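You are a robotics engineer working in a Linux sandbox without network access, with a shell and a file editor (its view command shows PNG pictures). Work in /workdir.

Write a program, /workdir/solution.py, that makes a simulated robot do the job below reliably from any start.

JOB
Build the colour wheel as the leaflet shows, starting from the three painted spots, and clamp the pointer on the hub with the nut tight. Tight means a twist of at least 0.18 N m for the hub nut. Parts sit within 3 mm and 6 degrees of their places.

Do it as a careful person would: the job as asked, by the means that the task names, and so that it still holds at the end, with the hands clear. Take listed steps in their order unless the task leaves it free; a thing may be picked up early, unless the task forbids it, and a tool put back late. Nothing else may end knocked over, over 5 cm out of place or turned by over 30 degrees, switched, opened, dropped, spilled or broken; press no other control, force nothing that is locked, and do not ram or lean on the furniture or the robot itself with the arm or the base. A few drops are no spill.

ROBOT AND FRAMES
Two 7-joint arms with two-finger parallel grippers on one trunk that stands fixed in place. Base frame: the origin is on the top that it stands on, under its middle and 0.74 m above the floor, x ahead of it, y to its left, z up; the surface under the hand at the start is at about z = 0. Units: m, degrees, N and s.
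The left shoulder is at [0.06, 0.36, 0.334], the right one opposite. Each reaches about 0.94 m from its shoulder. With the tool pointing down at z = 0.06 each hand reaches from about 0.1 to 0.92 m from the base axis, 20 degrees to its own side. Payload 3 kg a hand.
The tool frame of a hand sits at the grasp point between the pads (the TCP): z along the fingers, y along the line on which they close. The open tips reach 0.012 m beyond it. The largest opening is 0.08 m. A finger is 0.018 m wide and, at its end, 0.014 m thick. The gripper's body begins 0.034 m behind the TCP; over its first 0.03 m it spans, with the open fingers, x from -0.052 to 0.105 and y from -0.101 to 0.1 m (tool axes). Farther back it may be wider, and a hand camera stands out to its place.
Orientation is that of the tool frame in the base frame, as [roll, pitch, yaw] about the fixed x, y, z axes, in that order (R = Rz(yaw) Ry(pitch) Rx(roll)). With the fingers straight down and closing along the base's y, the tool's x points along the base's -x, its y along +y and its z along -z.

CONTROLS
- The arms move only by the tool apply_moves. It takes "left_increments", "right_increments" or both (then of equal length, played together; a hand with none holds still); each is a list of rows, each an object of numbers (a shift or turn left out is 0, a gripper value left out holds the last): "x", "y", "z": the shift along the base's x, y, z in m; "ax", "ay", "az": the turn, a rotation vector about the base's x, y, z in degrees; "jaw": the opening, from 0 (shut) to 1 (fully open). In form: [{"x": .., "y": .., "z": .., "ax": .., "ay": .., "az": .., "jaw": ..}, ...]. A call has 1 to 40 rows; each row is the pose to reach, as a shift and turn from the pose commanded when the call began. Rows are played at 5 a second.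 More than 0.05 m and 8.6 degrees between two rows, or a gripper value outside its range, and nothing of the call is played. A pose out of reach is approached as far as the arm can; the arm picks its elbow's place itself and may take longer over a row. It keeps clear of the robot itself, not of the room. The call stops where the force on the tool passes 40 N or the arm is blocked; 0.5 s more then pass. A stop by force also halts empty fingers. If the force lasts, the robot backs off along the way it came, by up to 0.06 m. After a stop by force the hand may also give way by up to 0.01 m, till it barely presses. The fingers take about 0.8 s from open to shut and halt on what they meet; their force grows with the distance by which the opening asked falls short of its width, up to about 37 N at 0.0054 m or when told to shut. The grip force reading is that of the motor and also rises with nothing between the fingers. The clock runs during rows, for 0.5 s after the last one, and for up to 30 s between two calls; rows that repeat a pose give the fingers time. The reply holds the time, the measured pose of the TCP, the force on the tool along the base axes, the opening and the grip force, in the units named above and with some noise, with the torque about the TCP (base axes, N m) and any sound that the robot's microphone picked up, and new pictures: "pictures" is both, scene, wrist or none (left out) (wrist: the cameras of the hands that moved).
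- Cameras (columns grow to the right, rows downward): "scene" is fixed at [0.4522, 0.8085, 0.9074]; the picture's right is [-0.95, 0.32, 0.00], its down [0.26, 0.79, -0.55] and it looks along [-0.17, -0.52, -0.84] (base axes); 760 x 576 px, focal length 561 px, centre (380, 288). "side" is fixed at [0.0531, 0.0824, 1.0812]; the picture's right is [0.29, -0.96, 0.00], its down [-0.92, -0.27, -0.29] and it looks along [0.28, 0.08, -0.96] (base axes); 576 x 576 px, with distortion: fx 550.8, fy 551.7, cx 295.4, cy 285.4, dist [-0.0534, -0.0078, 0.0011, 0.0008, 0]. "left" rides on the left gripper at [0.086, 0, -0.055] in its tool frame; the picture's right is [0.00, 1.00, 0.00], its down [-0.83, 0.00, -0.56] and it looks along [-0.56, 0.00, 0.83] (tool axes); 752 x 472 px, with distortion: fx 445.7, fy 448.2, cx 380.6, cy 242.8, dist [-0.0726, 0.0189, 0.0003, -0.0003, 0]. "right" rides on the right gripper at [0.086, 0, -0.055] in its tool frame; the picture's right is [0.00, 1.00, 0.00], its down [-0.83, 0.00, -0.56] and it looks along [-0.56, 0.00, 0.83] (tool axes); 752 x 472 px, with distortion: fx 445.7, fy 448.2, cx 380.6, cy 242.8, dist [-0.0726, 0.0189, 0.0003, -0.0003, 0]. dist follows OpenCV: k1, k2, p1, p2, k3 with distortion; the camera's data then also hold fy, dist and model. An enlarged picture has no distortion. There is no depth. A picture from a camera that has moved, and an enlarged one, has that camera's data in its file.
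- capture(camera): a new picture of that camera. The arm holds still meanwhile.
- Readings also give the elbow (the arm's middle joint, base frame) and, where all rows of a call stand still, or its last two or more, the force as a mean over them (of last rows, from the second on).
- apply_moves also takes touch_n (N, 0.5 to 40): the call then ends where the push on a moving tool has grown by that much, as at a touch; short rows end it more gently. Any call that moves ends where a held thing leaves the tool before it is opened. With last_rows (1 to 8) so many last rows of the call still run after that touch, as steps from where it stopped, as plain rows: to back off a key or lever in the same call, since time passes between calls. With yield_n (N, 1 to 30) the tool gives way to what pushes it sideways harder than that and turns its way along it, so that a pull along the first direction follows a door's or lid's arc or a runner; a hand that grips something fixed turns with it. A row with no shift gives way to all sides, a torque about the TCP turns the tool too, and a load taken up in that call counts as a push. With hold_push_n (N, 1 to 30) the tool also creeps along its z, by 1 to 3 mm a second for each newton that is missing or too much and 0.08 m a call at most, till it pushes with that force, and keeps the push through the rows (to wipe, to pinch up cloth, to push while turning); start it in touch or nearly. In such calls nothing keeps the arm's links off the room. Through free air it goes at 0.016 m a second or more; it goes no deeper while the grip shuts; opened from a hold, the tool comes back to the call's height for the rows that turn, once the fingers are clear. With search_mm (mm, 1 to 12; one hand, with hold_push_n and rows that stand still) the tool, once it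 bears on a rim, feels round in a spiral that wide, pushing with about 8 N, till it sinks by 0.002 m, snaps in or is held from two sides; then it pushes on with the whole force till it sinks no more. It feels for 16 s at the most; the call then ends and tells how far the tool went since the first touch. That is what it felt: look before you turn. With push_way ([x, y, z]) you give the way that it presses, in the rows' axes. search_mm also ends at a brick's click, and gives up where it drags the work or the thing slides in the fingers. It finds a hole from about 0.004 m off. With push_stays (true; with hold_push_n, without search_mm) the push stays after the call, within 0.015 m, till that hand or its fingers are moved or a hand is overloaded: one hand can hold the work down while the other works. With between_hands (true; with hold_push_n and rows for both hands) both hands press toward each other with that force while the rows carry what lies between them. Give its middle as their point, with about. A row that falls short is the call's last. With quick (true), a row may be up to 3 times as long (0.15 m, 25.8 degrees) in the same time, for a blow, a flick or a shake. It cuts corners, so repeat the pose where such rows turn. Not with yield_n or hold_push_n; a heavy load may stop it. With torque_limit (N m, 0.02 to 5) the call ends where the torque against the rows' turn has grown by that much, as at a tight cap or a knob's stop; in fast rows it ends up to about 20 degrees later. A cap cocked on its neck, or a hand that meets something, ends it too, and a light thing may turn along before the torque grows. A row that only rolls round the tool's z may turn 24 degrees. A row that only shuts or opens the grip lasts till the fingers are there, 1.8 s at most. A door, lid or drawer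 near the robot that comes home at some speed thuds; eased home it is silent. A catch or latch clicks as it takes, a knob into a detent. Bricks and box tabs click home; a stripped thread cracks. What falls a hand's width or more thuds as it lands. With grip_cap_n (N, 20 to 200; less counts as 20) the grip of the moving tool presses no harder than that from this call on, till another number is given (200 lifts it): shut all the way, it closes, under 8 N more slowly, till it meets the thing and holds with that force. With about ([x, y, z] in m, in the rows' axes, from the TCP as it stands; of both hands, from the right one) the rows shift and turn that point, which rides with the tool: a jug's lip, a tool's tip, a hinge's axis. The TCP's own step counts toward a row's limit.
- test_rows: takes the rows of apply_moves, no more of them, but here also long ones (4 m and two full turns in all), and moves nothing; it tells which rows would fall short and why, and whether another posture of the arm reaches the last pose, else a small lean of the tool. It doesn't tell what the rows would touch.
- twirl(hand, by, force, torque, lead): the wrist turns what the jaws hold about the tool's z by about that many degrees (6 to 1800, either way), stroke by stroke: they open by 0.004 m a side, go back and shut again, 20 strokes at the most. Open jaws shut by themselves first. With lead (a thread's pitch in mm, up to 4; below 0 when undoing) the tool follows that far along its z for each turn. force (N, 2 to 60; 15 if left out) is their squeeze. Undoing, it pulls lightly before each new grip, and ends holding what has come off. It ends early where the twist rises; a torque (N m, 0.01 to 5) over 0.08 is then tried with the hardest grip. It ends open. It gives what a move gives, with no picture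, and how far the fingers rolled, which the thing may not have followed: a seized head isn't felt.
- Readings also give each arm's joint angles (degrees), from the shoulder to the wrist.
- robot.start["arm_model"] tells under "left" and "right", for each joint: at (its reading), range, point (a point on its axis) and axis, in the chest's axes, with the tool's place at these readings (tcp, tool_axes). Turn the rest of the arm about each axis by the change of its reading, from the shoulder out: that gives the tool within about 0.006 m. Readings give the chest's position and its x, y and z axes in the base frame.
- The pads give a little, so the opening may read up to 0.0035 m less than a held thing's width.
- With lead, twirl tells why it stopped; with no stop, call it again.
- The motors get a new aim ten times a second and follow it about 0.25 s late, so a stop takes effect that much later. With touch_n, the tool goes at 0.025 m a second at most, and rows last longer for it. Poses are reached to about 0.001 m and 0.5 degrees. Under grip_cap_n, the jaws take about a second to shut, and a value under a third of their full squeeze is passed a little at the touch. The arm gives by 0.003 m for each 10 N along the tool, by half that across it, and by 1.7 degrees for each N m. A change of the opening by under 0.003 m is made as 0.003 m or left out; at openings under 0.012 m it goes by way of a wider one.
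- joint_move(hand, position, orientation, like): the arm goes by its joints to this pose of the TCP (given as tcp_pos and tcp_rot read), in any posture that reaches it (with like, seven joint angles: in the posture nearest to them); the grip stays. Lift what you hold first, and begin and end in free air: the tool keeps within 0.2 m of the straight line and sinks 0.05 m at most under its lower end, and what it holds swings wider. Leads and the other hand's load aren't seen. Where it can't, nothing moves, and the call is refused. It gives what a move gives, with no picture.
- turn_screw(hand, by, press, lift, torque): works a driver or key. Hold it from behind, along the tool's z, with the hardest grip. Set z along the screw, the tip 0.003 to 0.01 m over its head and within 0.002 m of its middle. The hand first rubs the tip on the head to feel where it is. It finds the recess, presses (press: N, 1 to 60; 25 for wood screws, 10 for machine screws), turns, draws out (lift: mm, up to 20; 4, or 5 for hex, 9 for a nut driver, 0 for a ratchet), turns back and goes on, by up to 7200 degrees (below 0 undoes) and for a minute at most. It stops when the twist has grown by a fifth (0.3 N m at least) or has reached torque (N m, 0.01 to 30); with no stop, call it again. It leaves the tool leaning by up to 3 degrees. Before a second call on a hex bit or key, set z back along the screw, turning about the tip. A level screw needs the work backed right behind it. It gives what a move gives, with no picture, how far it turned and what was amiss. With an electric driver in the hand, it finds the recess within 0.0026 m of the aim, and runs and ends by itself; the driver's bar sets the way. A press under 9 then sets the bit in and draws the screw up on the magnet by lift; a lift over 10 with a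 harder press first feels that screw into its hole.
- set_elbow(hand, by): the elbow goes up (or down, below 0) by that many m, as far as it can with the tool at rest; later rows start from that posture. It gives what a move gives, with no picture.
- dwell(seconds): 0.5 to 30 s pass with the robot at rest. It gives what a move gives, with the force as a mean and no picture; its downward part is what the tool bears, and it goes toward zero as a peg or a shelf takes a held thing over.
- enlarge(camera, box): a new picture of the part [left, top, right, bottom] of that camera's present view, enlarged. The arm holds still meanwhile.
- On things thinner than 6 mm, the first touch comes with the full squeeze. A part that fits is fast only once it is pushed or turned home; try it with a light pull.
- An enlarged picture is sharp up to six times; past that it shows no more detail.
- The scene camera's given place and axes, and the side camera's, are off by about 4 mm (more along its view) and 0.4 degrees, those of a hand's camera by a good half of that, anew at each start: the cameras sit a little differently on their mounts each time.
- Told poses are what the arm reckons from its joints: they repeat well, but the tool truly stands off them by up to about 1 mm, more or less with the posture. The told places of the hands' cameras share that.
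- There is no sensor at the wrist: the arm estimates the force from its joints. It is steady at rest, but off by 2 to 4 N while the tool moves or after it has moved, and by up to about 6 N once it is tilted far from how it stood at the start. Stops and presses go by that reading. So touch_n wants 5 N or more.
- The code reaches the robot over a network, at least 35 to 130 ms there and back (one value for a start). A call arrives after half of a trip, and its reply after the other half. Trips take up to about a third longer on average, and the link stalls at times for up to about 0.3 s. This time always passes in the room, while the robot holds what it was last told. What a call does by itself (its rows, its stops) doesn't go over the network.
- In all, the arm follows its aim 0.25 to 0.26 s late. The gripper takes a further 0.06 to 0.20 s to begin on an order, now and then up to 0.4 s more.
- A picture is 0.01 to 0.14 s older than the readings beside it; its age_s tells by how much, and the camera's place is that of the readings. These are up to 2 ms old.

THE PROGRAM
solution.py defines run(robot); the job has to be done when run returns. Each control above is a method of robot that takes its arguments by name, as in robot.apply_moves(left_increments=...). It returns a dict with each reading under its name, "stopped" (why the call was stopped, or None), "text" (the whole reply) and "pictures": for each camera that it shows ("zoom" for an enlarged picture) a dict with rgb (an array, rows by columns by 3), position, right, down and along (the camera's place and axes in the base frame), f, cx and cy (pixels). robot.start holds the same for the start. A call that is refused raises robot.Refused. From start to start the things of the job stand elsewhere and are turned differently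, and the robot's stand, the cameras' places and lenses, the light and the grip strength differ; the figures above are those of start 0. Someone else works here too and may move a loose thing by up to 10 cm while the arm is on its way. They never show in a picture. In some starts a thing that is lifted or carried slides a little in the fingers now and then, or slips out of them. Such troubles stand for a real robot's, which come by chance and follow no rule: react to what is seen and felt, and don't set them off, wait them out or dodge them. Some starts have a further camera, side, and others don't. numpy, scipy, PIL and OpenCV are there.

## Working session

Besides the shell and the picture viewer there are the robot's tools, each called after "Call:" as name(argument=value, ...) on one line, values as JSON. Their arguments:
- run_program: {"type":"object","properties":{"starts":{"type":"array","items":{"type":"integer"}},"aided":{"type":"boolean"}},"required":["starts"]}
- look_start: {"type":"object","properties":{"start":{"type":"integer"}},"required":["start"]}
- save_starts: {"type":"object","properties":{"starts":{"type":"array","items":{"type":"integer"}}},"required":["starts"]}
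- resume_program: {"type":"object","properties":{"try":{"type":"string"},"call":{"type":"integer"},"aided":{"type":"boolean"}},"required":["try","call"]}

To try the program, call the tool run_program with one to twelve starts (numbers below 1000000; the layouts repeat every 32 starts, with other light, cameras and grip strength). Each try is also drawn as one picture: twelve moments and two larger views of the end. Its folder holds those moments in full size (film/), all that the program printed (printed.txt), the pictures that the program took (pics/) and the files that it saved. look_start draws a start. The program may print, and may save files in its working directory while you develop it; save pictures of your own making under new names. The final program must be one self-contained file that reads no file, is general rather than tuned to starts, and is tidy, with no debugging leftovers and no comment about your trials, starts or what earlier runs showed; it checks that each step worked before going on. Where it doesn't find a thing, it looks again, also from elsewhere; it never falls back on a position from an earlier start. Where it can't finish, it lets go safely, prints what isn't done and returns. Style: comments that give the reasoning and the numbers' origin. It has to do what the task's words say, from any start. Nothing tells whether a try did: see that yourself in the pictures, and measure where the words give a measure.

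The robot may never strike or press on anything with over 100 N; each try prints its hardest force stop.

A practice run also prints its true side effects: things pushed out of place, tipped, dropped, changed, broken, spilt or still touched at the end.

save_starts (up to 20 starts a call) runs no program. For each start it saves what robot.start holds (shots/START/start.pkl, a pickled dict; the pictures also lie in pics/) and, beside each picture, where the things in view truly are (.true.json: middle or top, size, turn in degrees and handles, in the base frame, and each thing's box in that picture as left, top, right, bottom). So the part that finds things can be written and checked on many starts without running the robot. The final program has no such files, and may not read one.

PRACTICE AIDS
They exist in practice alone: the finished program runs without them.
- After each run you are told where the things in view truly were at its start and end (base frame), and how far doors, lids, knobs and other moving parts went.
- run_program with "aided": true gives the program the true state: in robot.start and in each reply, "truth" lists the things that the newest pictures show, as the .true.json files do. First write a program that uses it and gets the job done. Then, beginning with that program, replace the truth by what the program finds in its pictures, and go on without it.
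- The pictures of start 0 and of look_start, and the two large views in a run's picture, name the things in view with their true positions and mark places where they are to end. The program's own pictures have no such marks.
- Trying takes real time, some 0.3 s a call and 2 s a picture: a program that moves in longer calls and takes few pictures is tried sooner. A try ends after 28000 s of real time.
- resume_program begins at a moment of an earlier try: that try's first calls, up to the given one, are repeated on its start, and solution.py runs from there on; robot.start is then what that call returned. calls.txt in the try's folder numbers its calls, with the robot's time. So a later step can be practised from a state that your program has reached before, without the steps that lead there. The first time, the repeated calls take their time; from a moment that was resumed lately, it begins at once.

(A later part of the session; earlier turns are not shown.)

Call:
run_program(starts=[1,2,3,6,8,11,19,20,24,27,29,31], aided=true)

```text
start 1: the program ran to its end; ended at 1044 s after 644 calls; force stops 0; side effects: none; picture: runs/046_start1/film.png
truly, at the start (base frame, m): colour wheel disc middle [0.355, 0.3, 0.028], turned -90.0 degrees; primrose tint tile middle [0.325, -0.148, 0.01], turned 75.0 degrees; peach tint tile middle [0.395, 0.003, 0.011], turned -90.0 degrees; rose tint tile middle [0.406, 0.627, 0.011], turned 151.0 degrees; lilac tint tile middle [0.206, -0.007, 0.011], turned -94.0 degrees; sky tint tile middle [0.363, 0.071, 0.011], turned -4.0 degrees; mint tint tile middle [0.376, 0.482, 0.011], turned 177.0 degrees; yellow hue tile middle [0.179, 0.503, 0.009], turned -5.0 degrees; yellow orange hue tile middle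 [0.285, 0.492, 0.011], turned 173.0 degrees; orange hue tile middle [0.315, 0.003, 0.011], turned -90.0 degrees; red orange hue tile middle [0.315, 0.689, 0.011], turned -90.0 degrees; red hue tile middle [0.471, -0.008, 0.011], turned -167.0 degrees; red violet hue tile middle [0.495, 0.728, 0.011], turned -18.0 degrees; violet hue tile middle [0.395, -0.089, 0.011], turned -90.0 degrees; blue violet hue tile middle [0.194, 0.591, 0.011], turned 130.0 degrees; blue hue tile middle [0.213, -0.128, 0.011], turned 96.0 degrees
truly, at the end (base frame, m): colour wheel disc middle [0.354, 0.301, 0.028], turned -90.0 degrees; primrose tint tile middle [0.399, 0.301, 0.02], turned -90.0 degrees; peach tint tile middle [0.377, 0.262, 0.02], turned -150.0 degrees; rose tint tile middle [0.333, 0.263, 0.02], turned 150.0 degrees; lilac tint tile middle [0.31, 0.301, 0.02], turned 90.0 degrees; sky tint tile middle [0.332, 0.34, 0.02], turned 30.0 degrees; mint tint tile middle [0.377, 0.339, 0.02], turned -30.0 degrees; yellow hue tile middle [0.462, 0.301, 0.02], turned -90.0 degrees; yellow orange hue tile middle [0.447, 0.248, 0.02], turned -120.0 degrees; orange hue tile middle [0.408, 0.209, 0.02], turned -150.0 degrees; red orange hue tile middle [0.354, 0.195, 0.02], turned -180.0 degrees; red hue tile middle [0.302, 0.209, 0.02], turned 150.0 degrees; red violet hue tile middle [0.262, 0.247, 0.02], turned 120.0 degrees; violet hue tile middle [0.248, 0.301, 0.02], turned 90.0 degrees; blue violet hue tile middle [0.262, 0.354, 0.02], turned 60.0 degrees; blue hue tile middle [0.3, 0.394, 0.02], turned 30.0 degrees
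real 1381 cpu 92 pictures 113 seated 20 tight True grip 43.9

start 2: the program ran to its end; ended at 1395 s after 820 calls; force stops 0; side effects: none; picture: runs/046_start2/film.png
truly, at the start (base frame, m): colour wheel disc middle [0.355, 0.2, 0.028], turned -90.0 degrees; primrose tint tile middle [0.295, -0.244, 0.01], turned 80.0 degrees; peach tint tile middle [0.335, -0.109, 0.011], turned 135.0 degrees; rose tint tile middle [0.455, 0.628, 0.011], turned 111.0 degrees; lilac tint tile middle [0.246, -0.108, 0.011], turned -138.0 degrees; sky tint tile middle [0.48, 0.0, 0.011], turned -120.0 degrees; mint tint tile middle [0.315, 0.405, 0.011], turned -90.0 degrees; yellow hue tile middle [0.235, 0.405, 0.011], turned -90.0 degrees; yellow orange hue tile middle [0.282, 0.498, 0.011], turned 176.0 degrees; orange hue tile middle [0.371, -0.231, 0.011], turned 53.0 degrees; red orange hue tile middle [0.301, 0.616, 0.011], turned 87.0 degrees; red hue tile middle [0.331, -0.036, 0.011], turned 172.0 degrees; red violet hue tile middle [0.395, 0.405, 0.011], turned -90.0 degrees; violet hue tile middle [0.5, -0.16, 0.011], turned 30.0 degrees; blue violet hue tile middle [0.181, 0.496, 0.009], turned -28.0 degrees; blue hue tile middle [0.184, -0.237, 0.01], turned 20.0 degrees
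truly, at the end (base frame, m): colour wheel disc middle [0.353, 0.203, 0.028], turned -92.0 degrees; primrose tint tile middle [0.398, 0.202, 0.02], turned -92.0 degrees; peach tint tile middle [0.375, 0.163, 0.02], turned -151.0 degrees; rose tint tile middle [0.33, 0.164, 0.02], turned 148.0 degrees; lilac tint tile middle [0.309, 0.204, 0.02], turned 88.0 degrees; sky tint tile middle [0.333, 0.242, 0.02], turned 28.0 degrees; mint tint tile middle [0.376, 0.24, 0.02], turned -32.0 degrees; yellow hue tile middle [0.461, 0.199, 0.02], turned -92.0 degrees; yellow orange hue tile middle [0.445, 0.146, 0.02], turned -122.0 degrees; orange hue tile middle [0.404, 0.108, 0.02], turned -151.0 degrees; red orange hue tile middle [0.351, 0.095, 0.02], turned 178.0 degrees; red hue tile middle [0.298, 0.112, 0.02], turned 148.0 degrees; red violet hue tile middle [0.26, 0.152, 0.02], turned 118.0 degrees; violet hue tile middle [0.247, 0.206, 0.02], turned 88.0 degrees; blue violet hue tile middle [0.263, 0.259, 0.02], turned 58.0 degrees; blue hue tile middle [0.303, 0.297, 0.02], turned 28.0 degrees
real 1794 cpu 180 pictures 153 seated 20 tight True grip 25.7

start 3: the program ran to its end; ended at 632 s after 385 calls; force stops 0; side effects: none; picture: runs/046_start3/film.png
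truly, at the start (base frame, m): colour wheel disc middle [0.352, 0.191, 0.028], turned -90.0 degrees; primrose tint tile middle [0.521, -0.091, 0.01], turned 152.0 degrees; peach tint tile middle [0.391, -0.107, 0.011], turned -90.0 degrees; rose tint tile middle [0.394, 0.487, 0.011], turned -90.0 degrees; lilac tint tile middle [0.201, -0.077, 0.011], turned -19.0 degrees; sky tint tile middle [0.237, -0.004, 0.011], turned 135.0 degrees; mint tint tile middle [0.306, 0.405, 0.011], turned -31.0 degrees; yellow hue tile middle [0.182, 0.398, 0.01], turned 97.0 degrees; yellow orange hue tile middle [0.314, 0.488, 0.011], turned -90.0 degrees; orange hue tile middle [0.476, -0.005, 0.011], turned 83.0 degrees; red orange hue tile middle [0.314, 0.58, 0.011], turned -90.0 degrees; red hue tile middle [0.324, -0.101, 0.011], turned 130.0 degrees; red violet hue tile middle [0.393, 0.395, 0.011], turned -90.0 degrees; violet hue tile middle [0.337, -0.201, 0.011], turned 69.0 degrees; blue violet hue tile middle [0.206, 0.496, 0.011], turned 36.0 degrees; blue hue tile middle [0.186, -0.24, 0.011], turned -41.0 degrees
truly, at the end (base frame, m): colour wheel disc middle [0.352, 0.192, 0.028], turned -90.0 degrees; primrose tint tile middle [0.396, 0.192, 0.02], turned -90.0 degrees; peach tint tile middle [0.374, 0.153, 0.02], turned -150.0 degrees; rose tint tile middle [0.329, 0.154, 0.02], turned 150.0 degrees; lilac tint tile middle [0.2, -0.077, 0.011], turned -19.0 degrees; sky tint tile middle [0.237, -0.004, 0.011], turned 135.0 degrees; mint tint tile middle [0.306, 0.405, 0.011], turned -31.0 degrees; yellow hue tile middle [0.459, 0.191, 0.02], turned -90.0 degrees; yellow orange hue tile middle [0.444, 0.137, 0.02], turned -120.0 degrees; orange hue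 tile middle [0.404, 0.099, 0.02], turned -150.0 degrees; red orange hue tile middle [0.352, 0.084, 0.02], turned 180.0 degrees; red hue tile middle [0.298, 0.1, 0.02], turned 150.0 degrees; red violet hue tile middle [0.259, 0.138, 0.02], turned 120.0 degrees; violet hue tile middle [0.245, 0.192, 0.02], turned 89.0 degrees; blue violet hue tile middle [0.259, 0.246, 0.02], turned 60.0 degrees; blue hue tile middle [0.298, 0.285, 0.02], turned 30.0 degrees
STUCK the disc is not to be seen ['lilac', 'sky', 'mint', 'pointer', 'nut']
real 1094 cpu 285 pictures 87 seated 15 tight False grip 25.6

start 6: the program ran to its end; ended at 1085 s after 693 calls; force stops 0; side effects: none; picture: runs/046_start6/film.png
truly, at the start (base frame, m): colour wheel disc middle [0.355, 0.3, 0.028], turned -90.0 degrees; primrose tint tile middle [0.315, -0.089, 0.011], turned -90.0 degrees; peach tint tile middle [0.527, -0.015, 0.009], turned 101.0 degrees; rose tint tile middle [0.395, 0.597, 0.011], turned -90.0 degrees; lilac tint tile middle [0.381, -0.072, 0.011], turned -108.0 degrees; sky tint tile middle [0.315, 0.095, 0.011], turned -90.0 degrees; mint tint tile middle [0.318, 0.495, 0.011], turned 125.0 degrees; yellow hue tile middle [0.229, 0.497, 0.011], turned -58.0 degrees; yellow orange hue tile middle [0.318, 0.61, 0.011], turned 153.0 degrees; orange hue tile middle [0.487, -0.114, 0.011], turned -56.0 degrees; red orange hue tile middle [0.33, 0.73, 0.011], turned 143.0 degrees; red hue tile middle [0.395, 0.095, 0.011], turned -90.0 degrees; red violet hue tile middle [0.395, 0.505, 0.011], turned -90.0 degrees; violet hue tile middle [0.449, -0.022, 0.011], turned -88.0 degrees; blue violet hue tile middle [0.235, 0.597, 0.011], turned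 -90.0 degrees; blue hue tile middle [0.216, -0.125, 0.011], turned -67.0 degrees
truly, at the end (base frame, m): colour wheel disc middle [0.354, 0.294, 0.028], turned -98.0 degrees; primrose tint tile middle [0.398, 0.289, 0.02], turned -98.0 degrees; peach tint tile middle [0.371, 0.253, 0.02], turned -158.0 degrees; rose tint tile middle [0.327, 0.259, 0.02], turned 142.0 degrees; lilac tint tile middle [0.311, 0.301, 0.02], turned 82.0 degrees; sky tint tile middle [0.338, 0.336, 0.02], turned 22.0 degrees; mint tint tile middle [0.382, 0.329, 0.02], turned -38.0 degrees; yellow hue tile middle [0.46, 0.28, 0.02], turned -98.0 degrees; yellow orange hue tile middle [0.438, 0.229, 0.02], turned -128.0 degrees; orange hue tile middle [0.394, 0.195, 0.02], turned -158.0 degrees; red orange hue tile middle [0.34, 0.188, 0.02], turned 172.0 degrees; red hue tile middle [0.288, 0.21, 0.02], turned 142.0 degrees; red violet hue tile middle [0.255, 0.254, 0.02], turned 112.0 degrees; violet hue tile middle [0.248, 0.309, 0.02], turned 82.0 degrees; blue violet hue tile middle [0.27, 0.361, 0.02], turned 52.0 degrees; blue hue tile middle [0.314, 0.393, 0.02], turned 22.0 degrees
real 1462 cpu 95 pictures 116 seated 20 tight True grip 39.9

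start 8: the program ran to its end; ended at 1252 s after 780 calls; force stops 0; side effects: none; picture: runs/046_start8/film.png
truly, at the start (base frame, m): colour wheel disc middle [0.272, 0.208, 0.028], turned 90.0 degrees; primrose tint tile middle [0.265, -0.189, 0.011], turned -90.0 degrees; peach tint tile middle [0.379, -0.086, 0.011], turned 124.0 degrees; rose tint tile middle [0.345, 0.497, 0.011], turned -90.0 degrees; lilac tint tile middle [0.146, -0.087, 0.011], turned -150.0 degrees; sky tint tile middle [0.256, -0.034, 0.011], turned -153.0 degrees; mint tint tile middle [0.265, 0.405, 0.011], turned -90.0 degrees; yellow hue tile middle [0.197, 0.4, 0.011], turned 81.0 degrees; yellow orange hue tile middle [0.225, 0.511, 0.011], turned 164.0 degrees; orange hue tile middle [0.423, 0.001, 0.011], turned 156.0 degrees; red orange hue tile middle [0.308, 0.599, 0.011], turned -170.0 degrees; red hue tile middle [0.345, -0.005, 0.011], turned -90.0 degrees; red violet hue tile middle [0.345, 0.405, 0.011], turned -90.0 degrees; violet hue tile middle [0.39, -0.18, 0.011], turned -165.0 degrees; blue violet hue tile middle [0.132, 0.497, 0.01], turned 134.0 degrees; blue hue tile middle [0.184, -0.224, 0.011], turned 101.0 degrees
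truly, at the end (base frame, m): colour wheel disc middle [0.275, 0.208, 0.028], turned 91.0 degrees; primrose tint tile middle [0.23, 0.208, 0.02], turned 91.0 degrees; peach tint tile middle [0.253, 0.247, 0.02], turned 30.0 degrees; rose tint tile middle [0.297, 0.247, 0.02], turned -30.0 degrees; lilac tint tile middle [0.32, 0.208, 0.02], turned -90.0 degrees; sky tint tile middle [0.298, 0.17, 0.02], turned -149.0 degrees; mint tint tile middle [0.254, 0.17, 0.02], turned 151.0 degrees; yellow hue tile middle [0.169, 0.207, 0.02], turned 90.0 degrees; yellow orange hue tile middle [0.183, 0.261, 0.02], turned 61.0 degrees; orange hue tile middle [0.221, 0.301, 0.02], turned 30.0 degrees; red orange hue tile middle [0.275, 0.316, 0.02], turned 1.0 degrees; red hue tile middle [0.328, 0.302, 0.02], turned -29.0 degrees; red violet hue tile middle [0.368, 0.263, 0.02], turned -60.0 degrees; violet hue tile middle [0.383, 0.209, 0.02], turned -90.0 degrees; blue violet hue tile middle [0.369, 0.156, 0.02], turned -119.0 degrees; blue hue tile middle [0.33, 0.116, 0.02], turned -150.0 degrees
real 1670 cpu 119 pictures 118 seated 20 tight True grip 30.0

start 11: the program ran to its end; ended at 1026 s after 652 calls; force stops 0; side effects: none; picture: runs/046_start11/film.png
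truly, at the start (base frame, m): colour wheel disc middle [0.355, 0.2, 0.028], turned -90.0 degrees; primrose tint tile middle [0.315, -0.189, 0.011], turned -90.0 degrees; peach tint tile middle [0.501, -0.147, 0.011], turned 40.0 degrees; rose tint tile middle [0.531, 0.512, 0.009], turned 121.0 degrees; lilac tint tile middle [0.234, -0.139, 0.011], turned -19.0 degrees; sky tint tile middle [0.315, -0.005, 0.011], turned -90.0 degrees; mint tint tile middle [0.315, 0.405, 0.011], turned -90.0 degrees; yellow hue tile middle [0.235, 0.405, 0.011], turned -90.0 degrees; yellow orange hue tile middle [0.312, 0.483, 0.011], turned -163.0 degrees; orange hue tile middle [0.332, -0.092, 0.011], turned 111.0 degrees; red orange hue tile middle [0.315, 0.589, 0.011], turned -90.0 degrees; red hue tile middle [0.472, 0.003, 0.011], turned 61.0 degrees; red violet hue tile middle [0.42, 0.608, 0.011], turned -86.0 degrees; violet hue tile middle [0.405, -0.235, 0.011], turned 133.0 degrees; blue violet hue tile middle [0.198, 0.539, 0.011], turned -28.0 degrees; blue hue tile middle [0.242, -0.221, 0.011], turned 11.0 degrees
truly, at the end (base frame, m): colour wheel disc middle [0.354, 0.198, 0.028], turned -91.0 degrees; primrose tint tile middle [0.398, 0.197, 0.02], turned -90.0 degrees; peach tint tile middle [0.375, 0.159, 0.02], turned -150.0 degrees; rose tint tile middle [0.331, 0.16, 0.02], turned 149.0 degrees; lilac tint tile middle [0.309, 0.198, 0.02], turned 89.0 degrees; sky tint tile middle [0.332, 0.237, 0.02], turned 29.0 degrees; mint tint tile middle [0.376, 0.236, 0.02], turned -30.0 degrees; yellow hue tile middle [0.461, 0.197, 0.02], turned -91.0 degrees; yellow orange hue tile middle [0.446, 0.144, 0.02], turned -121.0 degrees; orange hue tile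 middle [0.406, 0.105, 0.02], turned -151.0 degrees; red orange hue tile middle [0.353, 0.091, 0.02], turned 179.0 degrees; red hue tile middle [0.299, 0.106, 0.02], turned 150.0 degrees; red violet hue tile middle [0.26, 0.146, 0.02], turned 120.0 degrees; violet hue tile middle [0.247, 0.2, 0.02], turned 89.0 degrees; blue violet hue tile middle [0.261, 0.252, 0.02], turned 60.0 degrees; blue hue tile middle [0.301, 0.291, 0.02], turned 30.0 degrees
real 1403 cpu 88 pictures 111 seated 20 tight True grip 44.9

start 19: the program ran to its end; ended at 1079 s after 669 calls; force stops 0; side effects: none; picture: runs/046_start19/film.png
truly, at the start (base frame, m): colour wheel disc middle [0.33, 0.28, 0.028], turned -88.0 degrees; primrose tint tile middle [0.302, -0.11, 0.011], turned -88.0 degrees; peach tint tile middle [0.466, -0.044, 0.011], turned -168.0 degrees; rose tint tile middle [0.361, 0.578, 0.011], turned -88.0 degrees; lilac tint tile middle [0.219, -0.021, 0.011], turned -88.0 degrees; sky tint tile middle [0.296, 0.096, 0.011], turned -8.0 degrees; mint tint tile middle [0.284, 0.484, 0.011], turned -88.0 degrees; yellow hue tile middle [0.232, 0.474, 0.011], turned -91.0 degrees; yellow orange hue tile middle [0.281, 0.576, 0.011], turned -88.0 degrees; orange hue tile middle [0.299, -0.018, 0.011], turned -88.0 degrees; red orange hue tile middle [0.298, 0.694, 0.011], turned 157.0 degrees; red hue tile middle [0.376, 0.076, 0.011], turned -88.0 degrees; red violet hue tile middle [0.364, 0.486, 0.011], turned -88.0 degrees; violet hue tile middle [0.367, -0.038, 0.011], turned -4.0 degrees; blue violet hue tile middle [0.201, 0.573, 0.011], turned -88.0 degrees; blue hue tile middle [0.203, -0.107, 0.011], turned 148.0 degrees
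truly, at the end (base frame, m): colour wheel disc middle [0.332, 0.28, 0.028], turned -107.0 degrees; primrose tint tile middle [0.374, 0.267, 0.02], turned -107.0 degrees; peach tint tile middle [0.342, 0.237, 0.02], turned -168.0 degrees; rose tint tile middle [0.299, 0.25, 0.02], turned 133.0 degrees; lilac tint tile middle [0.289, 0.293, 0.02], turned 73.0 degrees; sky tint tile middle [0.321, 0.324, 0.02], turned 13.0 degrees; mint tint tile middle [0.365, 0.31, 0.02], turned -47.0 degrees; yellow hue tile middle [0.434, 0.249, 0.02], turned -107.0 degrees; yellow orange hue tile middle [0.404, 0.202, 0.02], turned -137.0 degrees; orange hue tile middle [0.355, 0.175, 0.02], turned -167.0 degrees; red orange hue tile middle [0.3, 0.178, 0.02], turned 163.0 degrees; red hue tile middle [0.253, 0.208, 0.02], turned 133.0 degrees; red violet hue tile middle [0.228, 0.256, 0.02], turned 103.0 degrees; violet hue tile middle [0.23, 0.312, 0.02], turned 73.0 degrees; blue violet hue tile middle [0.259, 0.359, 0.02], turned 43.0 degrees; blue hue tile middle [0.308, 0.384, 0.02], turned 13.0 degrees
real 1456 cpu 99 pictures 113 seated 20 tight True grip 30.0

start 20: the program ran to its end; ended at 333 s after 158 calls; force stops 0; side effects: none; picture: runs/046_start20/film.png
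truly, at the start (base frame, m): colour wheel disc middle [0.305, 0.3, 0.028], turned -90.0 degrees; primrose tint tile middle [0.265, -0.089, 0.011], turned -90.0 degrees; peach tint tile middle [0.362, 0.072, 0.011], turned 154.0 degrees; rose tint tile middle [0.363, 0.573, 0.011], turned 19.0 degrees; lilac tint tile middle [0.142, 0.024, 0.011], turned -122.0 degrees; sky tint tile middle [0.367, -0.137, 0.011], turned 64.0 degrees; mint tint tile middle [0.281, 0.502, 0.011], turned -152.0 degrees; yellow hue tile middle [0.167, 0.499, 0.011], turned -62.0 degrees; yellow orange hue tile middle [0.265, 0.597, 0.011], turned -90.0 degrees; orange hue tile middle [0.248, 0.03, 0.011], turned -41.0 degrees; red orange hue tile middle [0.265, 0.689, 0.011], turned -90.0 degrees; red hue tile middle [0.464, -0.053, 0.011], turned -51.0 degrees; red violet hue tile middle [0.178, 0.695, 0.011], turned 13.0 degrees; violet hue tile middle [0.351, -0.022, 0.011], turned -114.0 degrees; blue violet hue tile middle [0.338, 0.681, 0.011], turned 75.0 degrees; blue hue tile middle [0.169, -0.109, 0.011], turned -117.0 degrees
truly, at the end (base frame, m): colour wheel disc middle [0.305, 0.3, 0.028], turned -90.0 degrees; primrose tint tile middle [0.265, -0.089, 0.011], turned -90.0 degrees; peach tint tile middle [0.362, 0.072, 0.011], turned 154.0 degrees; rose tint tile middle [0.363, 0.573, 0.011], turned 19.0 degrees; lilac tint tile middle [0.142, 0.024, 0.011], turned -122.0 degrees; sky tint tile middle [0.367, -0.137, 0.011], turned 64.0 degrees; mint tint tile middle [0.281, 0.502, 0.011], turned -152.0 degrees; yellow hue tile middle [0.412, 0.3, 0.02], turned -91.0 degrees; yellow orange hue tile middle [0.265, 0.597, 0.011], turned -90.0 degrees; orange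 hue tile middle [0.359, 0.207, 0.02], turned -150.0 degrees; red orange hue tile middle [0.265, 0.689, 0.011], turned -90.0 degrees; red hue tile middle [0.252, 0.207, 0.02], turned 150.0 degrees; red violet hue tile middle [0.178, 0.695, 0.011], turned 13.0 degrees; violet hue tile middle [0.351, -0.022, 0.011], turned -114.0 degrees; blue violet hue tile middle [0.338, 0.681, 0.011], turned 75.0 degrees; blue hue tile middle [0.251, 0.393, 0.02], turned 30.0 degrees
STUCK the disc is not to be seen ['yellow-orange', 'red-orange', 'red-violet', 'violet', 'blue-violet', 'blue-green', 'green', 'yellow-green', 'primrose', 'peach', 'rose', 'lilac', 'sky', 'mint', 'pointer', 'nut']
real 793 cpu 247 pictures 37 seated 4 tight False grip 26.4

start 24: the program ran to its end; ended at 1202 s after 719 calls; force stops 0; side effects: none; picture: runs/046_start24/film.png
truly, at the start (base frame, m): colour wheel disc middle [0.355, 0.2, 0.028], turned -90.0 degrees; primrose tint tile middle [0.286, -0.225, 0.011], turned 82.0 degrees; peach tint tile middle [0.45, 0.007, 0.011], turned -174.0 degrees; rose tint tile middle [0.395, 0.497, 0.011], turned -90.0 degrees; lilac tint tile middle [0.235, -0.097, 0.011], turned -90.0 degrees; sky tint tile middle [0.334, -0.002, 0.011], turned -177.0 degrees; mint tint tile middle [0.315, 0.405, 0.011], turned -90.0 degrees; yellow hue tile middle [0.235, 0.405, 0.011], turned -90.0 degrees; yellow orange hue tile middle [0.298, 0.493, 0.011], turned -2.0 degrees; orange hue tile middle [0.315, -0.097, 0.011], turned -90.0 degrees; red orange hue tile middle [0.294, 0.596, 0.011], turned 92.0 degrees; red hue tile middle [0.493, -0.185, 0.011], turned -86.0 degrees; red violet hue tile middle [0.356, 0.626, 0.011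], turned -96.0 degrees; violet hue tile middle [0.399, -0.223, 0.011], turned 164.0 degrees; blue violet hue tile middle [0.217, 0.509, 0.011], turned -3.0 degrees; blue hue tile middle [0.213, -0.207, 0.011], turned 64.0 degrees
truly, at the end (base frame, m): colour wheel disc middle [0.356, 0.202, 0.028], turned -90.0 degrees; primrose tint tile middle [0.4, 0.201, 0.02], turned -90.0 degrees; peach tint tile middle [0.378, 0.163, 0.02], turned -150.0 degrees; rose tint tile middle [0.333, 0.163, 0.02], turned 150.0 degrees; lilac tint tile middle [0.311, 0.202, 0.02], turned 90.0 degrees; sky tint tile middle [0.333, 0.241, 0.02], turned 30.0 degrees; mint tint tile middle [0.379, 0.24, 0.02], turned -30.0 degrees; yellow hue tile middle [0.462, 0.201, 0.02], turned -90.0 degrees; yellow orange hue tile middle [0.448, 0.147, 0.02], turned -120.0 degrees; orange hue tile middle [0.408, 0.109, 0.02], turned -150.0 degrees; red orange hue tile middle [0.355, 0.095, 0.02], turned 180.0 degrees; red hue tile middle [0.302, 0.11, 0.02], turned 150.0 degrees; red violet hue tile middle [0.262, 0.149, 0.02], turned 120.0 degrees; violet hue tile middle [0.249, 0.202, 0.02], turned 90.0 degrees; blue violet hue tile middle [0.263, 0.256, 0.02], turned 60.0 degrees; blue hue tile middle [0.302, 0.295, 0.02], turned 30.0 degrees
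real 1522 cpu 116 pictures 126 seated 20 tight True grip 41.8

start 27: the program ran to its end; ended at 946 s after 608 calls; force stops 0; side effects: none; picture: runs/046_start27/film.png
truly, at the start (base frame, m): colour wheel disc middle [0.34, 0.183, 0.028], turned -91.0 degrees; primrose tint tile middle [0.301, -0.233, 0.011], turned -97.0 degrees; peach tint tile middle [0.337, -0.049, 0.011], turned 173.0 degrees; rose tint tile middle [0.402, 0.492, 0.011], turned 66.0 degrees; lilac tint tile middle [0.213, -0.133, 0.011], turned 10.0 degrees; sky tint tile middle [0.374, -0.198, 0.011], turned -138.0 degrees; mint tint tile middle [0.305, 0.378, 0.011], turned -43.0 degrees; yellow hue tile middle [0.207, 0.366, 0.011], turned -175.0 degrees; yellow orange hue tile middle [0.304, 0.481, 0.011], turned -91.0 degrees; orange hue tile middle [0.504, -0.129, 0.01], turned 100.0 degrees; red orange hue tile middle [0.341, 0.606, 0.011], turned 77.0 degrees; red hue tile middle [0.419, -0.005, 0.011], turned 171.0 degrees; red violet hue tile middle [0.383, 0.388, 0.011], turned -91.0 degrees; violet hue tile middle [0.471, -0.234, 0.011], turned 58.0 degrees; blue violet hue tile middle [0.214, 0.481, 0.011], turned -101.0 degrees; blue hue tile middle [0.197, -0.209, 0.011], turned -23.0 degrees
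truly, at the end (base frame, m): colour wheel disc middle [0.341, 0.186, 0.028], turned -91.0 degrees; primrose tint tile middle [0.386, 0.185, 0.02], turned -91.0 degrees; peach tint tile middle [0.363, 0.147, 0.02], turned -151.0 degrees; rose tint tile middle [0.319, 0.147, 0.02], turned 149.0 degrees; lilac tint tile middle [0.297, 0.187, 0.02], turned 89.0 degrees; sky tint tile middle [0.319, 0.225, 0.02], turned 29.0 degrees; mint tint tile middle [0.364, 0.224, 0.02], turned -31.0 degrees; yellow hue tile middle [0.448, 0.185, 0.02], turned -91.0 degrees; yellow orange hue tile middle [0.433, 0.131, 0.02], turned -120.0 degrees; orange hue tile middle [0.394, 0.092, 0.02], turned -151.0 degrees; red orange hue tile middle [0.34, 0.078, 0.02], turned 179.0 degrees; red hue tile middle [0.286, 0.094, 0.02], turned 149.0 degrees; red violet hue tile middle [0.248, 0.134, 0.02], turned 119.0 degrees; violet hue tile middle [0.235, 0.187, 0.02], turned 89.0 degrees; blue violet hue tile middle [0.25, 0.24, 0.02], turned 59.0 degrees; blue hue tile middle [0.289, 0.279, 0.02], turned 29.0 degrees
real 1317 cpu 81 pictures 103 seated 20 tight True grip 40.8

start 29: the program ran to its end; ended at 1361 s after 654 calls; force stops 0; side effects: none; picture: runs/046_start29/film.png
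truly, at the start (base frame, m): colour wheel disc middle [0.355, 0.2, 0.028], turned -90.0 degrees; primrose tint tile middle [0.294, -0.231, 0.011], turned -106.0 degrees; peach tint tile middle [0.432, -0.11, 0.011], turned -85.0 degrees; rose tint tile middle [0.395, 0.615, 0.011], turned 121.0 degrees; lilac tint tile middle [0.327, -0.084, 0.011], turned -93.0 degrees; sky tint tile middle [0.371, -0.218, 0.011], turned 53.0 degrees; mint tint tile middle [0.238, 0.407, 0.011], turned -165.0 degrees; yellow hue tile middle [0.18, 0.481, 0.01], turned -144.0 degrees; yellow orange hue tile middle [0.271, 0.484, 0.011], turned -8.0 degrees; orange hue tile middle [0.525, -0.174, 0.01], turned -148.0 degrees; red orange hue tile middle [0.315, 0.589, 0.011], turned -90.0 degrees; red hue tile middle [0.411, 0.001, 0.011], turned 23.0 degrees; red violet hue tile middle [0.395, 0.405, 0.011], turned -90.0 degrees; violet hue tile middle [0.256, -0.083, 0.011], turned -154.0 degrees; blue violet hue tile middle [0.374, 0.502, 0.011], turned -94.0 degrees; blue hue tile middle [0.209, -0.223, 0.011], turned 22.0 degrees
truly, at the end (base frame, m): colour wheel disc middle [0.356, 0.2, 0.028], turned -90.0 degrees; primrose tint tile middle [0.401, 0.199, 0.02], turned -90.0 degrees; peach tint tile middle [0.378, 0.161, 0.02], turned -150.0 degrees; rose tint tile middle [0.333, 0.161, 0.02], turned 150.0 degrees; lilac tint tile middle [0.311, 0.199, 0.02], turned 90.0 degrees; sky tint tile middle [0.334, 0.239, 0.02], turned 30.0 degrees; mint tint tile middle [0.378, 0.239, 0.02], turned -31.0 degrees; yellow hue tile middle [0.463, 0.199, 0.02], turned -90.0 degrees; yellow orange hue tile middle [0.449, 0.146, 0.02], turned -120.0 degrees; orange hue tile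 middle [0.409, 0.107, 0.02], turned -151.0 degrees; red orange hue tile middle [0.355, 0.093, 0.02], turned -180.0 degrees; red hue tile middle [0.302, 0.108, 0.02], turned 150.0 degrees; red violet hue tile middle [0.263, 0.146, 0.02], turned 120.0 degrees; violet hue tile middle [0.249, 0.2, 0.02], turned 90.0 degrees; blue violet hue tile middle [0.264, 0.254, 0.02], turned 60.0 degrees; blue hue tile middle [0.302, 0.293, 0.02], turned 30.0 degrees
STUCK the pointer is not to be found ['pointer', 'nut']
real 1618 cpu 382 pictures 174 seated 18 tight False grip 37.8

start 31: the program ran to its end; ended at 1315 s after 741 calls; force stops 0; side effects: none; picture: runs/046_start31/film.png
truly, at the start (base frame, m): colour wheel disc middle [0.355, 0.3, 0.028], turned -90.0 degrees; primrose tint tile middle [0.366, -0.109, 0.011], turned -141.0 degrees; peach tint tile middle [0.387, -0.024, 0.011], turned -130.0 degrees; rose tint tile middle [0.341, 0.491, 0.011], turned 86.0 degrees; lilac tint tile middle [0.181, -0.034, 0.009], turned 79.0 degrees; sky tint tile middle [0.465, 0.096, 0.011], turned -86.0 degrees; mint tint tile middle [0.408, 0.498, 0.011], turned -96.0 degrees; yellow hue tile middle [0.182, 0.487, 0.01], turned 10.0 degrees; yellow orange hue tile middle [0.334, 0.602, 0.011], turned 98.0 degrees; orange hue tile middle [0.293, 0.041, 0.011], turned 138.0 degrees; red orange hue tile middle [0.328, 0.689, 0.011], turned -170.0 degrees; red hue tile middle [0.472, -0.059, 0.011], turned -26.0 degrees; red violet hue tile middle [0.527, 0.668, 0.01], turned -90.0 degrees; violet hue tile middle [0.452, -0.141, 0.011], turned 33.0 degrees; blue violet hue tile middle [0.191, 0.595, 0.011], turned -178.0 degrees; blue hue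 tile middle [0.251, -0.126, 0.011], turned -129.0 degrees
truly, at the end (base frame, m): colour wheel disc middle [0.353, 0.298, 0.028], turned -99.0 degrees; primrose tint tile middle [0.397, 0.291, 0.02], turned -99.0 degrees; peach tint tile middle [0.369, 0.256, 0.02], turned -159.0 degrees; rose tint tile middle [0.325, 0.262, 0.02], turned 141.0 degrees; lilac tint tile middle [0.309, 0.304, 0.02], turned 81.0 degrees; sky tint tile middle [0.337, 0.339, 0.02], turned 21.0 degrees; mint tint tile middle [0.381, 0.332, 0.02], turned -39.0 degrees; yellow hue tile middle [0.458, 0.281, 0.02], turned -99.0 degrees; yellow orange hue tile middle [0.436, 0.231, 0.02], turned -129.0 degrees; orange hue tile middle [0.391, 0.198, 0.02], turned -159.0 degrees; red orange hue tile middle [0.337, 0.192, 0.02], turned 171.0 degrees; red hue tile middle [0.286, 0.214, 0.02], turned 142.0 degrees; red violet hue tile middle [0.253, 0.259, 0.02], turned 111.0 degrees; violet hue tile middle [0.247, 0.314, 0.02], turned 81.0 degrees; blue violet hue tile middle [0.27, 0.364, 0.02], turned 51.0 degrees; blue hue tile middle [0.314, 0.397, 0.02], turned 21.0 degrees
real 1683 cpu 173 pictures 136 seated 20 tight True grip 40.7
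```

```bash
cd /workdir && cat dev/s.sh dev/n.sh; sh dev/s.sh 046 14
```

```text
# summary of runs: dev/s.sh 036
for d in runs/$1_start*; do f=$d/notes.txt; echo -n "== $d: "; for k in stroke SETBACK refusal SOUND put drag turned searched; do echo -n "$k $(grep -c " $k " $f) "; done; echo; grep -E " (SETBACK|SOUND) " $f | cut -c1-140 | head -${2:-6}; done
# notes of a run between two calls: dev/n.sh 038_start11 190 210
awk -v a=$2 -v b=$3 '$1>=a && $1<=b' runs/$1/notes.txt | grep -vE " (refusal|split|state|part|refused|align) " | cut -c1-${4:-175}
== runs/046_start1: stroke 21 SETBACK 3 refusal 42 SOUND 0 put 0 drag 0 turned 0 searched 0 
320 555s c72 SETBACK why=a part slipped out of the fingers
406 693s c82 SETBACK why=a part slipped out of the fingers
416 711s c85 SETBACK why=the nut is not where it was
== runs/046_start11: stroke 22 SETBACK 3 refusal 41 SOUND 0 put 1 drag 0 turned 0 searched 0 
117 231s c53 SETBACK why=stopped in row 2 (left hand): the held thing left the tool; the commanded pose is now the measured one
118 232s c53 SETBACK why=a part slipped out of the fingers
354 590s c76 SETBACK why=a part slipped out of the fingers
== runs/046_start19: stroke 21 SETBACK 2 refusal 48 SOUND 0 put 1 drag 0 turned 1 searched 0 
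61 147s c46 SETBACK why=the fingers did not get down over the blue
198 374s c68 SETBACK why=a part slipped out of the fingers
== runs/046_start2: stroke 21 SETBACK 12 refusal 52 SOUND 0 put 2 drag 0 turned 0 searched 1 
84 181s c49 SETBACK why=the fingers did not get down over the yellow
112 234s c57 SETBACK why=a part slipped out of the fingers
147 298s c65 SETBACK why=a part slipped out of the fingers
152 307s c66 SETBACK why=the orange is not in its place
166 336s c71 SETBACK why=a part slipped out of the fingers
171 345s c73 SETBACK why=the disc is not where it was
202 395s c79 SETBACK why=a part slipped out of the fingers
219 431s c84 SETBACK why=a part slipped out of the fingers
230 451s c86 SETBACK why=the violet is not in its place
258 554s c132 SETBACK why=a part slipped out of the fingers
364 723s c149 SETBACK why=a part slipped out of the fingers
576 1071s c175 SETBACK why=a part slipped out of the fingers
== runs/046_start20: stroke 0 SETBACK 12 refusal 10 SOUND 0 put 2 drag 0 turned 0 searched 0 
143 285s c71 SETBACK why=there is no place to put the green down
143 285s c87 SETBACK why=the disc is not to be seen
143 285s c102 SETBACK why=the disc is not to be seen
143 285s c118 SETBACK why=the disc is not to be seen
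143 285s c134 SETBACK why=the disc is not to be seen
143 285s c149 SETBACK why=the disc is not to be seen
143 285s c164 SETBACK why=the disc is not to be seen
143 285s c178 SETBACK why=the disc is not to be seen
143 285s c193 SETBACK why=the disc is not to be seen
143 285s c207 SETBACK why=the disc is not to be seen
143 285s c222 SETBACK why=the disc is not to be seen
143 285s c236 SETBACK why=the disc is not to be seen
== runs/046_start24: stroke 21 SETBACK 5 refusal 39 SOUND 0 put 2 drag 0 turned 0 searched 0 
139 278s c55 SETBACK why=a part slipped out of the fingers
153 314s c61 SETBACK why=the fingers did not get down over the violet
264 509s c80 SETBACK why=a part slipped out of the fingers
396 719s c98 SETBACK why=a part slipped out of the fingers
409 746s c102 SETBACK why=the fingers did not close on the lilac
== runs/046_start27: stroke 21 SETBACK 0 refusal 41 SOUND 0 put 0 drag 0 turned 0 searched 0 
== runs/046_start29: stroke 0 SETBACK 11 refusal 36 SOUND 0 put 0 drag 3 turned 0 searched 0 
44 113s c44 SETBACK why=a part slipped out of the fingers
49 121s c45 SETBACK why=the disc is not where it was
101 223s c53 SETBACK why=the red is not in its place
204 385s c68 SETBACK why=a part slipped out of the fingers
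410 700s c95 SETBACK why=a part slipped out of the fingers
452 807s c138 SETBACK why=the finger did not come down on the pointer
463 834s c150 SETBACK why=the pointer is not where it was
478 864s c159 SETBACK why=the fingers did not close on the pointer
514 990s c215 SETBACK why=the pointer is not to be found
551 1116s c268 SETBACK why=the pointer is not to be found
588 1247s c325 SETBACK why=the pointer is not to be found
== runs/046_start3: stroke 0 SETBACK 15 refusal 28 SOUND 0 put 3 drag 1 turned 0 searched 0 
352 587s c102 SETBACK why=there is no place to put the lilac down
352 587s c114 SETBACK why=the disc is not to be seen
352 587s c127 SETBACK why=the disc is not to be seen
352 587s c139 SETBACK why=the disc is not to be seen
352 587s c152 SETBACK why=the disc is not to be seen
352 587s c165 SETBACK why=the disc is not to be seen
352 587s c177 SETBACK why=the disc is not to be seen
352 587s c191 SETBACK why=the disc is not to be seen
352 587s c203 SETBACK why=the disc is not to be seen
352 587s c216 SETBACK why=the disc is not to be seen
352 587s c228 SETBACK why=the disc is not to be seen
352 587s c241 SETBACK why=the disc is not to be seen
352 587s c254 SETBACK why=the disc is not to be seen
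352 587s c266 SETBACK why=the disc is not to be seen
== runs/046_start31: stroke 21 SETBACK 5 refusal 29 SOUND 0 put 2 drag 0 turned 3 searched 0 
46 117s c43 SETBACK why=a part slipped out of the fingers
108 236s c54 SETBACK why=stopped (left hand): the arm was blocked (arm near the robot's body); the commanded pose is now the measured one
199 386s c66 SETBACK why=a part slipped out of the fingers
204 395s c67 SETBACK why=the yellow-orange is not in its place
458 844s c132 SETBACK why=a part slipped out of the fingers
== runs/046_start6: stroke 21 SETBACK 1 refusal 53 SOUND 0 put 1 drag 0 turned 3 searched 1 
376 638s c82 SETBACK why=the fingers did not close on the lilac
== runs/046_start8: stroke 23 SETBACK 0 refusal 61 SOUND 0 put 4 drag 1 turned 2 searched 0 
```

```bash
cd /workdir && tail -60 runs/046_start20/notes.txt | cut -c1-230
```

```text
107 221s c51 held name=yellow q=1.00 pose=(411.7,300.0,40.7 h-0.3 s0.5) d=[-0.02 0.37 -0.05 0.38 0.15 0.07] TRUE err [-0.34 0.02 1.25] yaw 0.7 tilt 1
107 221s c51 disc n=63 q=0.81 step=[0.05 0.15 1.20 0.02 0.17 -0.08]
108 222s c51 align off=[0.44 0.19 -0.18 -0.02 -0.00 -0.23]
109 223s c51 in left=0.57 off=[0.53 0.09 -0.58 -0.11 0.20 0.07] force=[-1.70 -2.10 4.60] q=[10 15 2.40 161 16 3.50 -94]
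112 226s c51 disc n=193 q=0.89 step=[-0.09 0.06 0.98 0.24 -0.02 0.09]
112 226s c51 check name=yellow q=1.00 pose=(411.7,300.1,27.1 h-0.5 s0.1) lift=0.03 d=[0.14 0.08 -0.13 -0.29 0.13 -0.56] close=True TRUE err [-0.31 0.12 0.59] yaw 0.5 tilt 0
112 226s c51 state 
114 230s c52 disc n=416 q=0.99 step=[-0.28 -0.65 0.67 0.22 0.14 -0.03]
114 230s c52 check name=red q=1.00 pose=(251.2,206.4,26.6 h-119.8 s0.3) lift=-0.05 d=[-0.04 0.35 -0.05 -0.01 0.00 0.19] close=False TRUE err [-0.82 -0.53 0.09] yaw 0.2 tilt 0
114 230s c52 check name=blue q=1.00 pose=(250.7,392.1,27.3 h120.0 s0.2) lift=0.00 d=[0.18 -0.06 -0.01 0.01 0.02 -0.01] close=False TRUE err [-0.30 -0.89 0.85] yaw 0.0 tilt 0
114 230s c52 check name=yellow q=1.00 pose=(411.2,299.2,26.8 h-0.5 s0.2) lift=0.16 d=[-0.09 -0.16 0.14 -0.00 -0.05 -0.55] close=False TRUE err [-0.79 -0.79 0.25] yaw 0.5 tilt 0
114 230s c52 state 
114 230s c52 plan name=orange arm=right cost=0.00 firm=True
118 239s c53 part name=orange pose=(248.3,28.9,17.5 h48.3 s0.9) cost=-0.72 q=1.20 tone=(19.36,0.53) TRUE err [0.39 -1.17 0.01] yaw -0.7 tilt 0
118 239s c53 fits q=[1.00] upturned=False
118 239s c53 pick name=orange q=1.00 pose=(248.4,28.9,17.5 h48.3 s0.0) TRUE err [0.36 -1.09 0.04] yaw -0.7 tilt 0
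120 243s c53 down off=[0.28 -0.50 0.04 -0.00 -0.10 -0.06] q=[62 22 1.70 148 -3.10 9.90 -72]
121 244s c53 shut d=-1.00 force=[-1.90 0.40 1.10]
122 245s c53 state 
124 249s c53 held name=orange q=1.00 pose=(358.6,206.2,79.2 h-60.3 s1.1) d=[0.63 0.59 -0.01 -1.19 0.05 -0.26] TRUE err [0.49 -0.85 0.69] yaw -0.3 tilt 0
124 249s c53 disc n=117 q=0.89 step=[1.75 -0.47 0.44 -0.00 0.09 -0.19]
125 250s c53 align off=[-0.05 0.05 -0.15 -0.21 0.31 0.10]
126 251s c53 held name=orange q=1.00 pose=(359.4,205.9,41.0 h-60.2 s0.6) d=[0.16 -0.01 0.04 -0.09 0.03 0.05] TRUE err [0.29 -1.14 0.54] yaw -0.2 tilt 1
126 251s c53 disc n=65 q=0.88 step=[-0.03 0.22 0.51 0.09 -0.10 -0.02]
127 252s c53 align off=[-0.31 0.11 -0.18 0.14 -0.19 0.03]
128 253s c53 in left=0.69 off=[0.26 0.10 -0.69 0.24 0.01 0.13] force=[-0.70 -0.60 4.70] q=[64 42 -1.40 106 -0.30 32 33]
131 257s c53 disc n=187 q=0.93 step=[-0.16 -0.40 0.55 -0.07 0.29 0.04]
131 257s c53 check name=orange q=1.00 pose=(359.0,205.8,26.9 h-60.2 s0.3) lift=0.35 d=[-0.01 -0.19 0.31 -0.04 -0.06 -0.07] close=True TRUE err [-0.03 -1.21 0.40] yaw -0.2 tilt 0
131 257s c53 state 
131 257s c54 plan name=green arm=left cost=84.00 firm=True
135 270s c55 part name=green pose=(133.6,110.4,16.3 h68.8 s7.3) cost=-1.33 q=1.20 tone=(133.28,0.54)
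135 270s c55 fits q=[1.00] upturned=False
135 270s c55 pick name=green q=1.00 pose=(133.6,110.4,16.4 h68.8 s7.4)
135 270s c55 state 
135 270s c56 plan name=green arm=left cost=108.00 firm=True
135 270s c56 state 
135 270s c57 plan name=green arm=left cost=108.00 firm=True
135 270s c57 state 
135 270s c58 plan name=green arm=left cost=93.00 firm=True
138 277s c59 part name=green pose=(133.7,110.5,16.6 h68.7 s7.2) cost=-1.13 q=1.20 tone=(132.54,0.53)
138 277s c59 part name=lilac pose=(142.3,23.3,17.4 h-32.4 s0.5) cost=-1.53 q=1.16 tone=(-100.65,0.31) TRUE err [0.28 -0.73 -0.06] yaw -0.4 tilt 0
138 277s c59 fits q=[1.00] upturned=False
138 277s c59 pick name=green q=1.00 pose=(133.7,110.5,16.5 h68.7 s7.3)
140 280s c59 down off=[-0.85 -0.13 -0.15 -0.05 0.01 -0.05] q=[77 28 -16 142 -149 -22 -169]
141 282s c59 shut d=-1.00 force=[-0.90 -3.50 -0.70]
142 283s c59 state 
143 285s c60 state 
143 285s c71 SETBACK why=there is no place to put the green down
143 285s c87 SETBACK why=the disc is not to be seen
143 285s c102 SETBACK why=the disc is not to be seen
143 285s c118 SETBACK why=the disc is not to be seen
143 285s c134 SETBACK why=the disc is not to be seen
143 285s c149 SETBACK why=the disc is not to be seen
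143 285s c164 SETBACK why=the disc is not to be seen
143 285s c178 SETBACK why=the disc is not to be seen
143 285s c193 SETBACK why=the disc is not to be seen
143 285s c207 SETBACK why=the disc is not to be seen
143 285s c222 SETBACK why=the disc is not to be seen
143 285s c236 SETBACK why=the disc is not to be seen
144 322s c247 stopped why=stopped in row 34 (left hand): the force on the tool changed by as much as was asked; the commanded pose now lies on the row's line, as far along as the tool got
```

```bash
cd /workdir && cat dev/off.py; sh dev/n.sh 046_start3 335 353 230 | head -40; tail -25 runs/046_start20/calls.txt | cut -c1-200
```

```text
"""offline helpers: load the sources and logged views/states"""
import glob, pickle, types, sys, time, os
import numpy as np
from PIL import Image
np.set_printoptions(precision=2,suppress=True,linewidth=200)
for _p in sorted(glob.glob('/workdir/src/[0-9][0-9]_*.py')): exec(compile(open(_p).read(),_p,'exec'))
_t=open('/workdir/dev/tail.py').read(); exec(_t[_t.index('def fmt('):_t.index('def note(')].replace('copy.deepcopy','__import__("copy").deepcopy'))
def _note(self,what,view=None,**k):
    if VERBOSE: print('   ',what,' '.join(f'{a}={fmt(b)}' for a,b in k.items()))
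VERBOSE=False
Scene.note=Arm.note=_note
class FakeRobot:
    class Refused(Exception): pass
    def __init__(s,start): s.start=start
def start_of(run):
    p=f'/workdir/runs/{run}/start.pkl'
    return pickle.load(open(p if os.path.exists(p) else f"/workdir/shots/{run.split('start')[1]}/start.pkl",'rb'))
def job_at(run,state):
    job=Job(FakeRobot(start_of(run)))
    if not isinstance(state,dict): state=pickle.load(open(f'/workdir/runs/{run}/states.pkl','rb'))[state]
    restore(job,state)
    for a,s in zip(job.arms,state['arms']): a.q,a.pose,a.opening=s['q'],s['pose'],s['opening']
    return job
def log_of(run): return pickle.load(open(f'/workdir/runs/{run}/log.pkl','rb'))
def view_of(run,e):
    job=job_at(run,e['state']); arm=job.arms[e['side']=='right']; arm.pose,arm.opening=e['pose'],e['opening']
    v=View(arm,dict(e['pic'],rgb=cv2.imdecode(e['pic']['png'],1))); v.entry=e; v.tag=e['tag']
    return job,v
def save(p,im): Image.fromarray(np.clip(im,0,255).astype(np.uint8)).save(p)
def montage(p,ims,cols,sc=1):
    ims=[cv2.resize(np.clip(i,0,255).astype(np.uint8),None,fx=sc,fy=sc,interpolation=cv2.INTER_AREA if sc<1 else cv2.INTER_CUBIC) for i in ims]
    h=max(i.shape[0] for i in ims); w=max(i.shape[1] for i in ims); M=np.zeros((-(-len(ims)//cols)*h,cols*w,3),np.uint8)
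    for k,i in enumerate(ims): M[k//cols*h:k//cols*h+i.shape[0],k%cols*w:k%cols*w+i.shape[1]]=i if i.ndim==3 else i[...,None]
    save(p,M)
def draw(v,sets,box=None,sc=2):
    """sets: list of (pixels, colour)"""
    x0,y0,x1,y1=box or (0,0,*v.size); im=cv2.resize(v.rgb[y0:y1,x0:x1].astype(np.uint8),None,fx=sc,fy=sc,interpolation=cv2.INTER_CUBIC)
    for px,c in sets:
        for p in px: cv2.circle(im,tuple(np.round(((p-(x0,y0)+.5)*sc-.5)*16).astype(int).tolist()),20,c,-1,cv2.LINE_AA,4)
    return im
336 561s c93 held name=rose q=1.00 pose=(329.0,152.4,78.8 h-120.3 s1.7) d=[0.54 0.42 0.14 1.37 0.07 0.01] TRUE err [0.20 -0.66 0.34] yaw -0.3 tilt 0
336 561s c93 disc n=365 q=0.95 step=[0.18 0.21 -0.30 -0.16 -0.17 0.11]
338 563s c93 held name=rose q=0.97 pose=(328.7,152.4,39.3 h-120.0 s1.2) d=[-0.17 -0.40 -0.19 -1.46 -0.27 -0.07] TRUE err [-0.38 -0.48 -0.16] yaw 0.0 tilt 1
338 563s c93 disc n=201 q=0.92 step=[-0.50 0.47 0.16 0.15 0.01 0.20]
340 565s c93 in left=-0.03 off=[0.12 -0.43 0.03 -0.12 -0.12 0.07] force=[-1.90 0.10 1.90] q=[37 14 -0.40 164 -2.80 2.20 -170]
343 568s c94 disc n=467 q=0.96 step=[0.47 0.08 -0.16 -0.16 -0.19 -0.18]
343 568s c94 check name=rose q=1.00 pose=(329.3,153.7,26.0 h-120.2 s1.2) lift=0.33 d=[-0.28 -0.16 -0.03 0.21 1.12 -0.16] close=True TRUE err [0.37 -0.21 -0.45] yaw -0.2 tilt 0
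343 568s c94 plan name=lilac arm=right cost=0.00 firm=True
347 579s c95 fits q=[1.00] upturned=False
347 579s c95 pick name=lilac q=1.00 pose=(201.7,-78.0,16.2 h70.9 s0.0) TRUE err [0.73 -0.97 -1.30] yaw -0.1 tilt 0
349 582s c95 down off=[0.34 0.28 0.10 -0.10 -0.00 0.25] q=[76 28 -21 140 -145 -17 -137]
350 584s c95 shut d=-0.80 force=[-0.10 0.50 2.00]
352 587s c102 SETBACK why=there is no place to put the lilac down
352 587s c114 SETBACK why=the disc is not to be seen
352 587s c127 SETBACK why=the disc is not to be seen
352 587s c139 SETBACK why=the disc is not to be seen
352 587s c152 SETBACK why=the disc is not to be seen
352 587s c165 SETBACK why=the disc is not to be seen
352 587s c177 SETBACK why=the disc is not to be seen
352 587s c191 SETBACK why=the disc is not to be seen
352 587s c203 SETBACK why=the disc is not to be seen
352 587s c216 SETBACK why=the disc is not to be seen
352 587s c228 SETBACK why=the disc is not to be seen
352 587s c241 SETBACK why=the disc is not to be seen
352 587s c254 SETBACK why=the disc is not to be seen
352 587s c266 SETBACK why=the disc is not to be seen
352 587s c279 SETBACK why=the disc is not to be seen
353 624s c285 stopped why=stopped in row 35 (right hand): the force on the tool changed by as much as was asked; the commanded pose now lies on the row's line, as far along as the tool got
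124 249.4 s apply_moves
125 250.5 s apply_moves
126 251.3 s apply_moves
127 252.2 s apply_moves
128 253.4 s apply_moves
129 255.3 s apply_moves
130 256.3 s apply_moves
131 257.1 s apply_moves
132 261.0 s joint_move
133 268.1 s joint_move
134 269.0 s apply_moves
135 269.8 s apply_moves
136 275.0 s joint_move
137 275.8 s apply_moves
138 276.6 s apply_moves
139 278.8 s apply_moves
140 280.3 s apply_moves
141 281.8 s apply_moves
142 282.8 s apply_moves
143 285.1 s apply_moves
144 322.5 s apply_moves
145 323.5 s apply_moves
146 324.5 s apply_moves
147 325.5 s apply_moves
148 332.5 s joint_move
```

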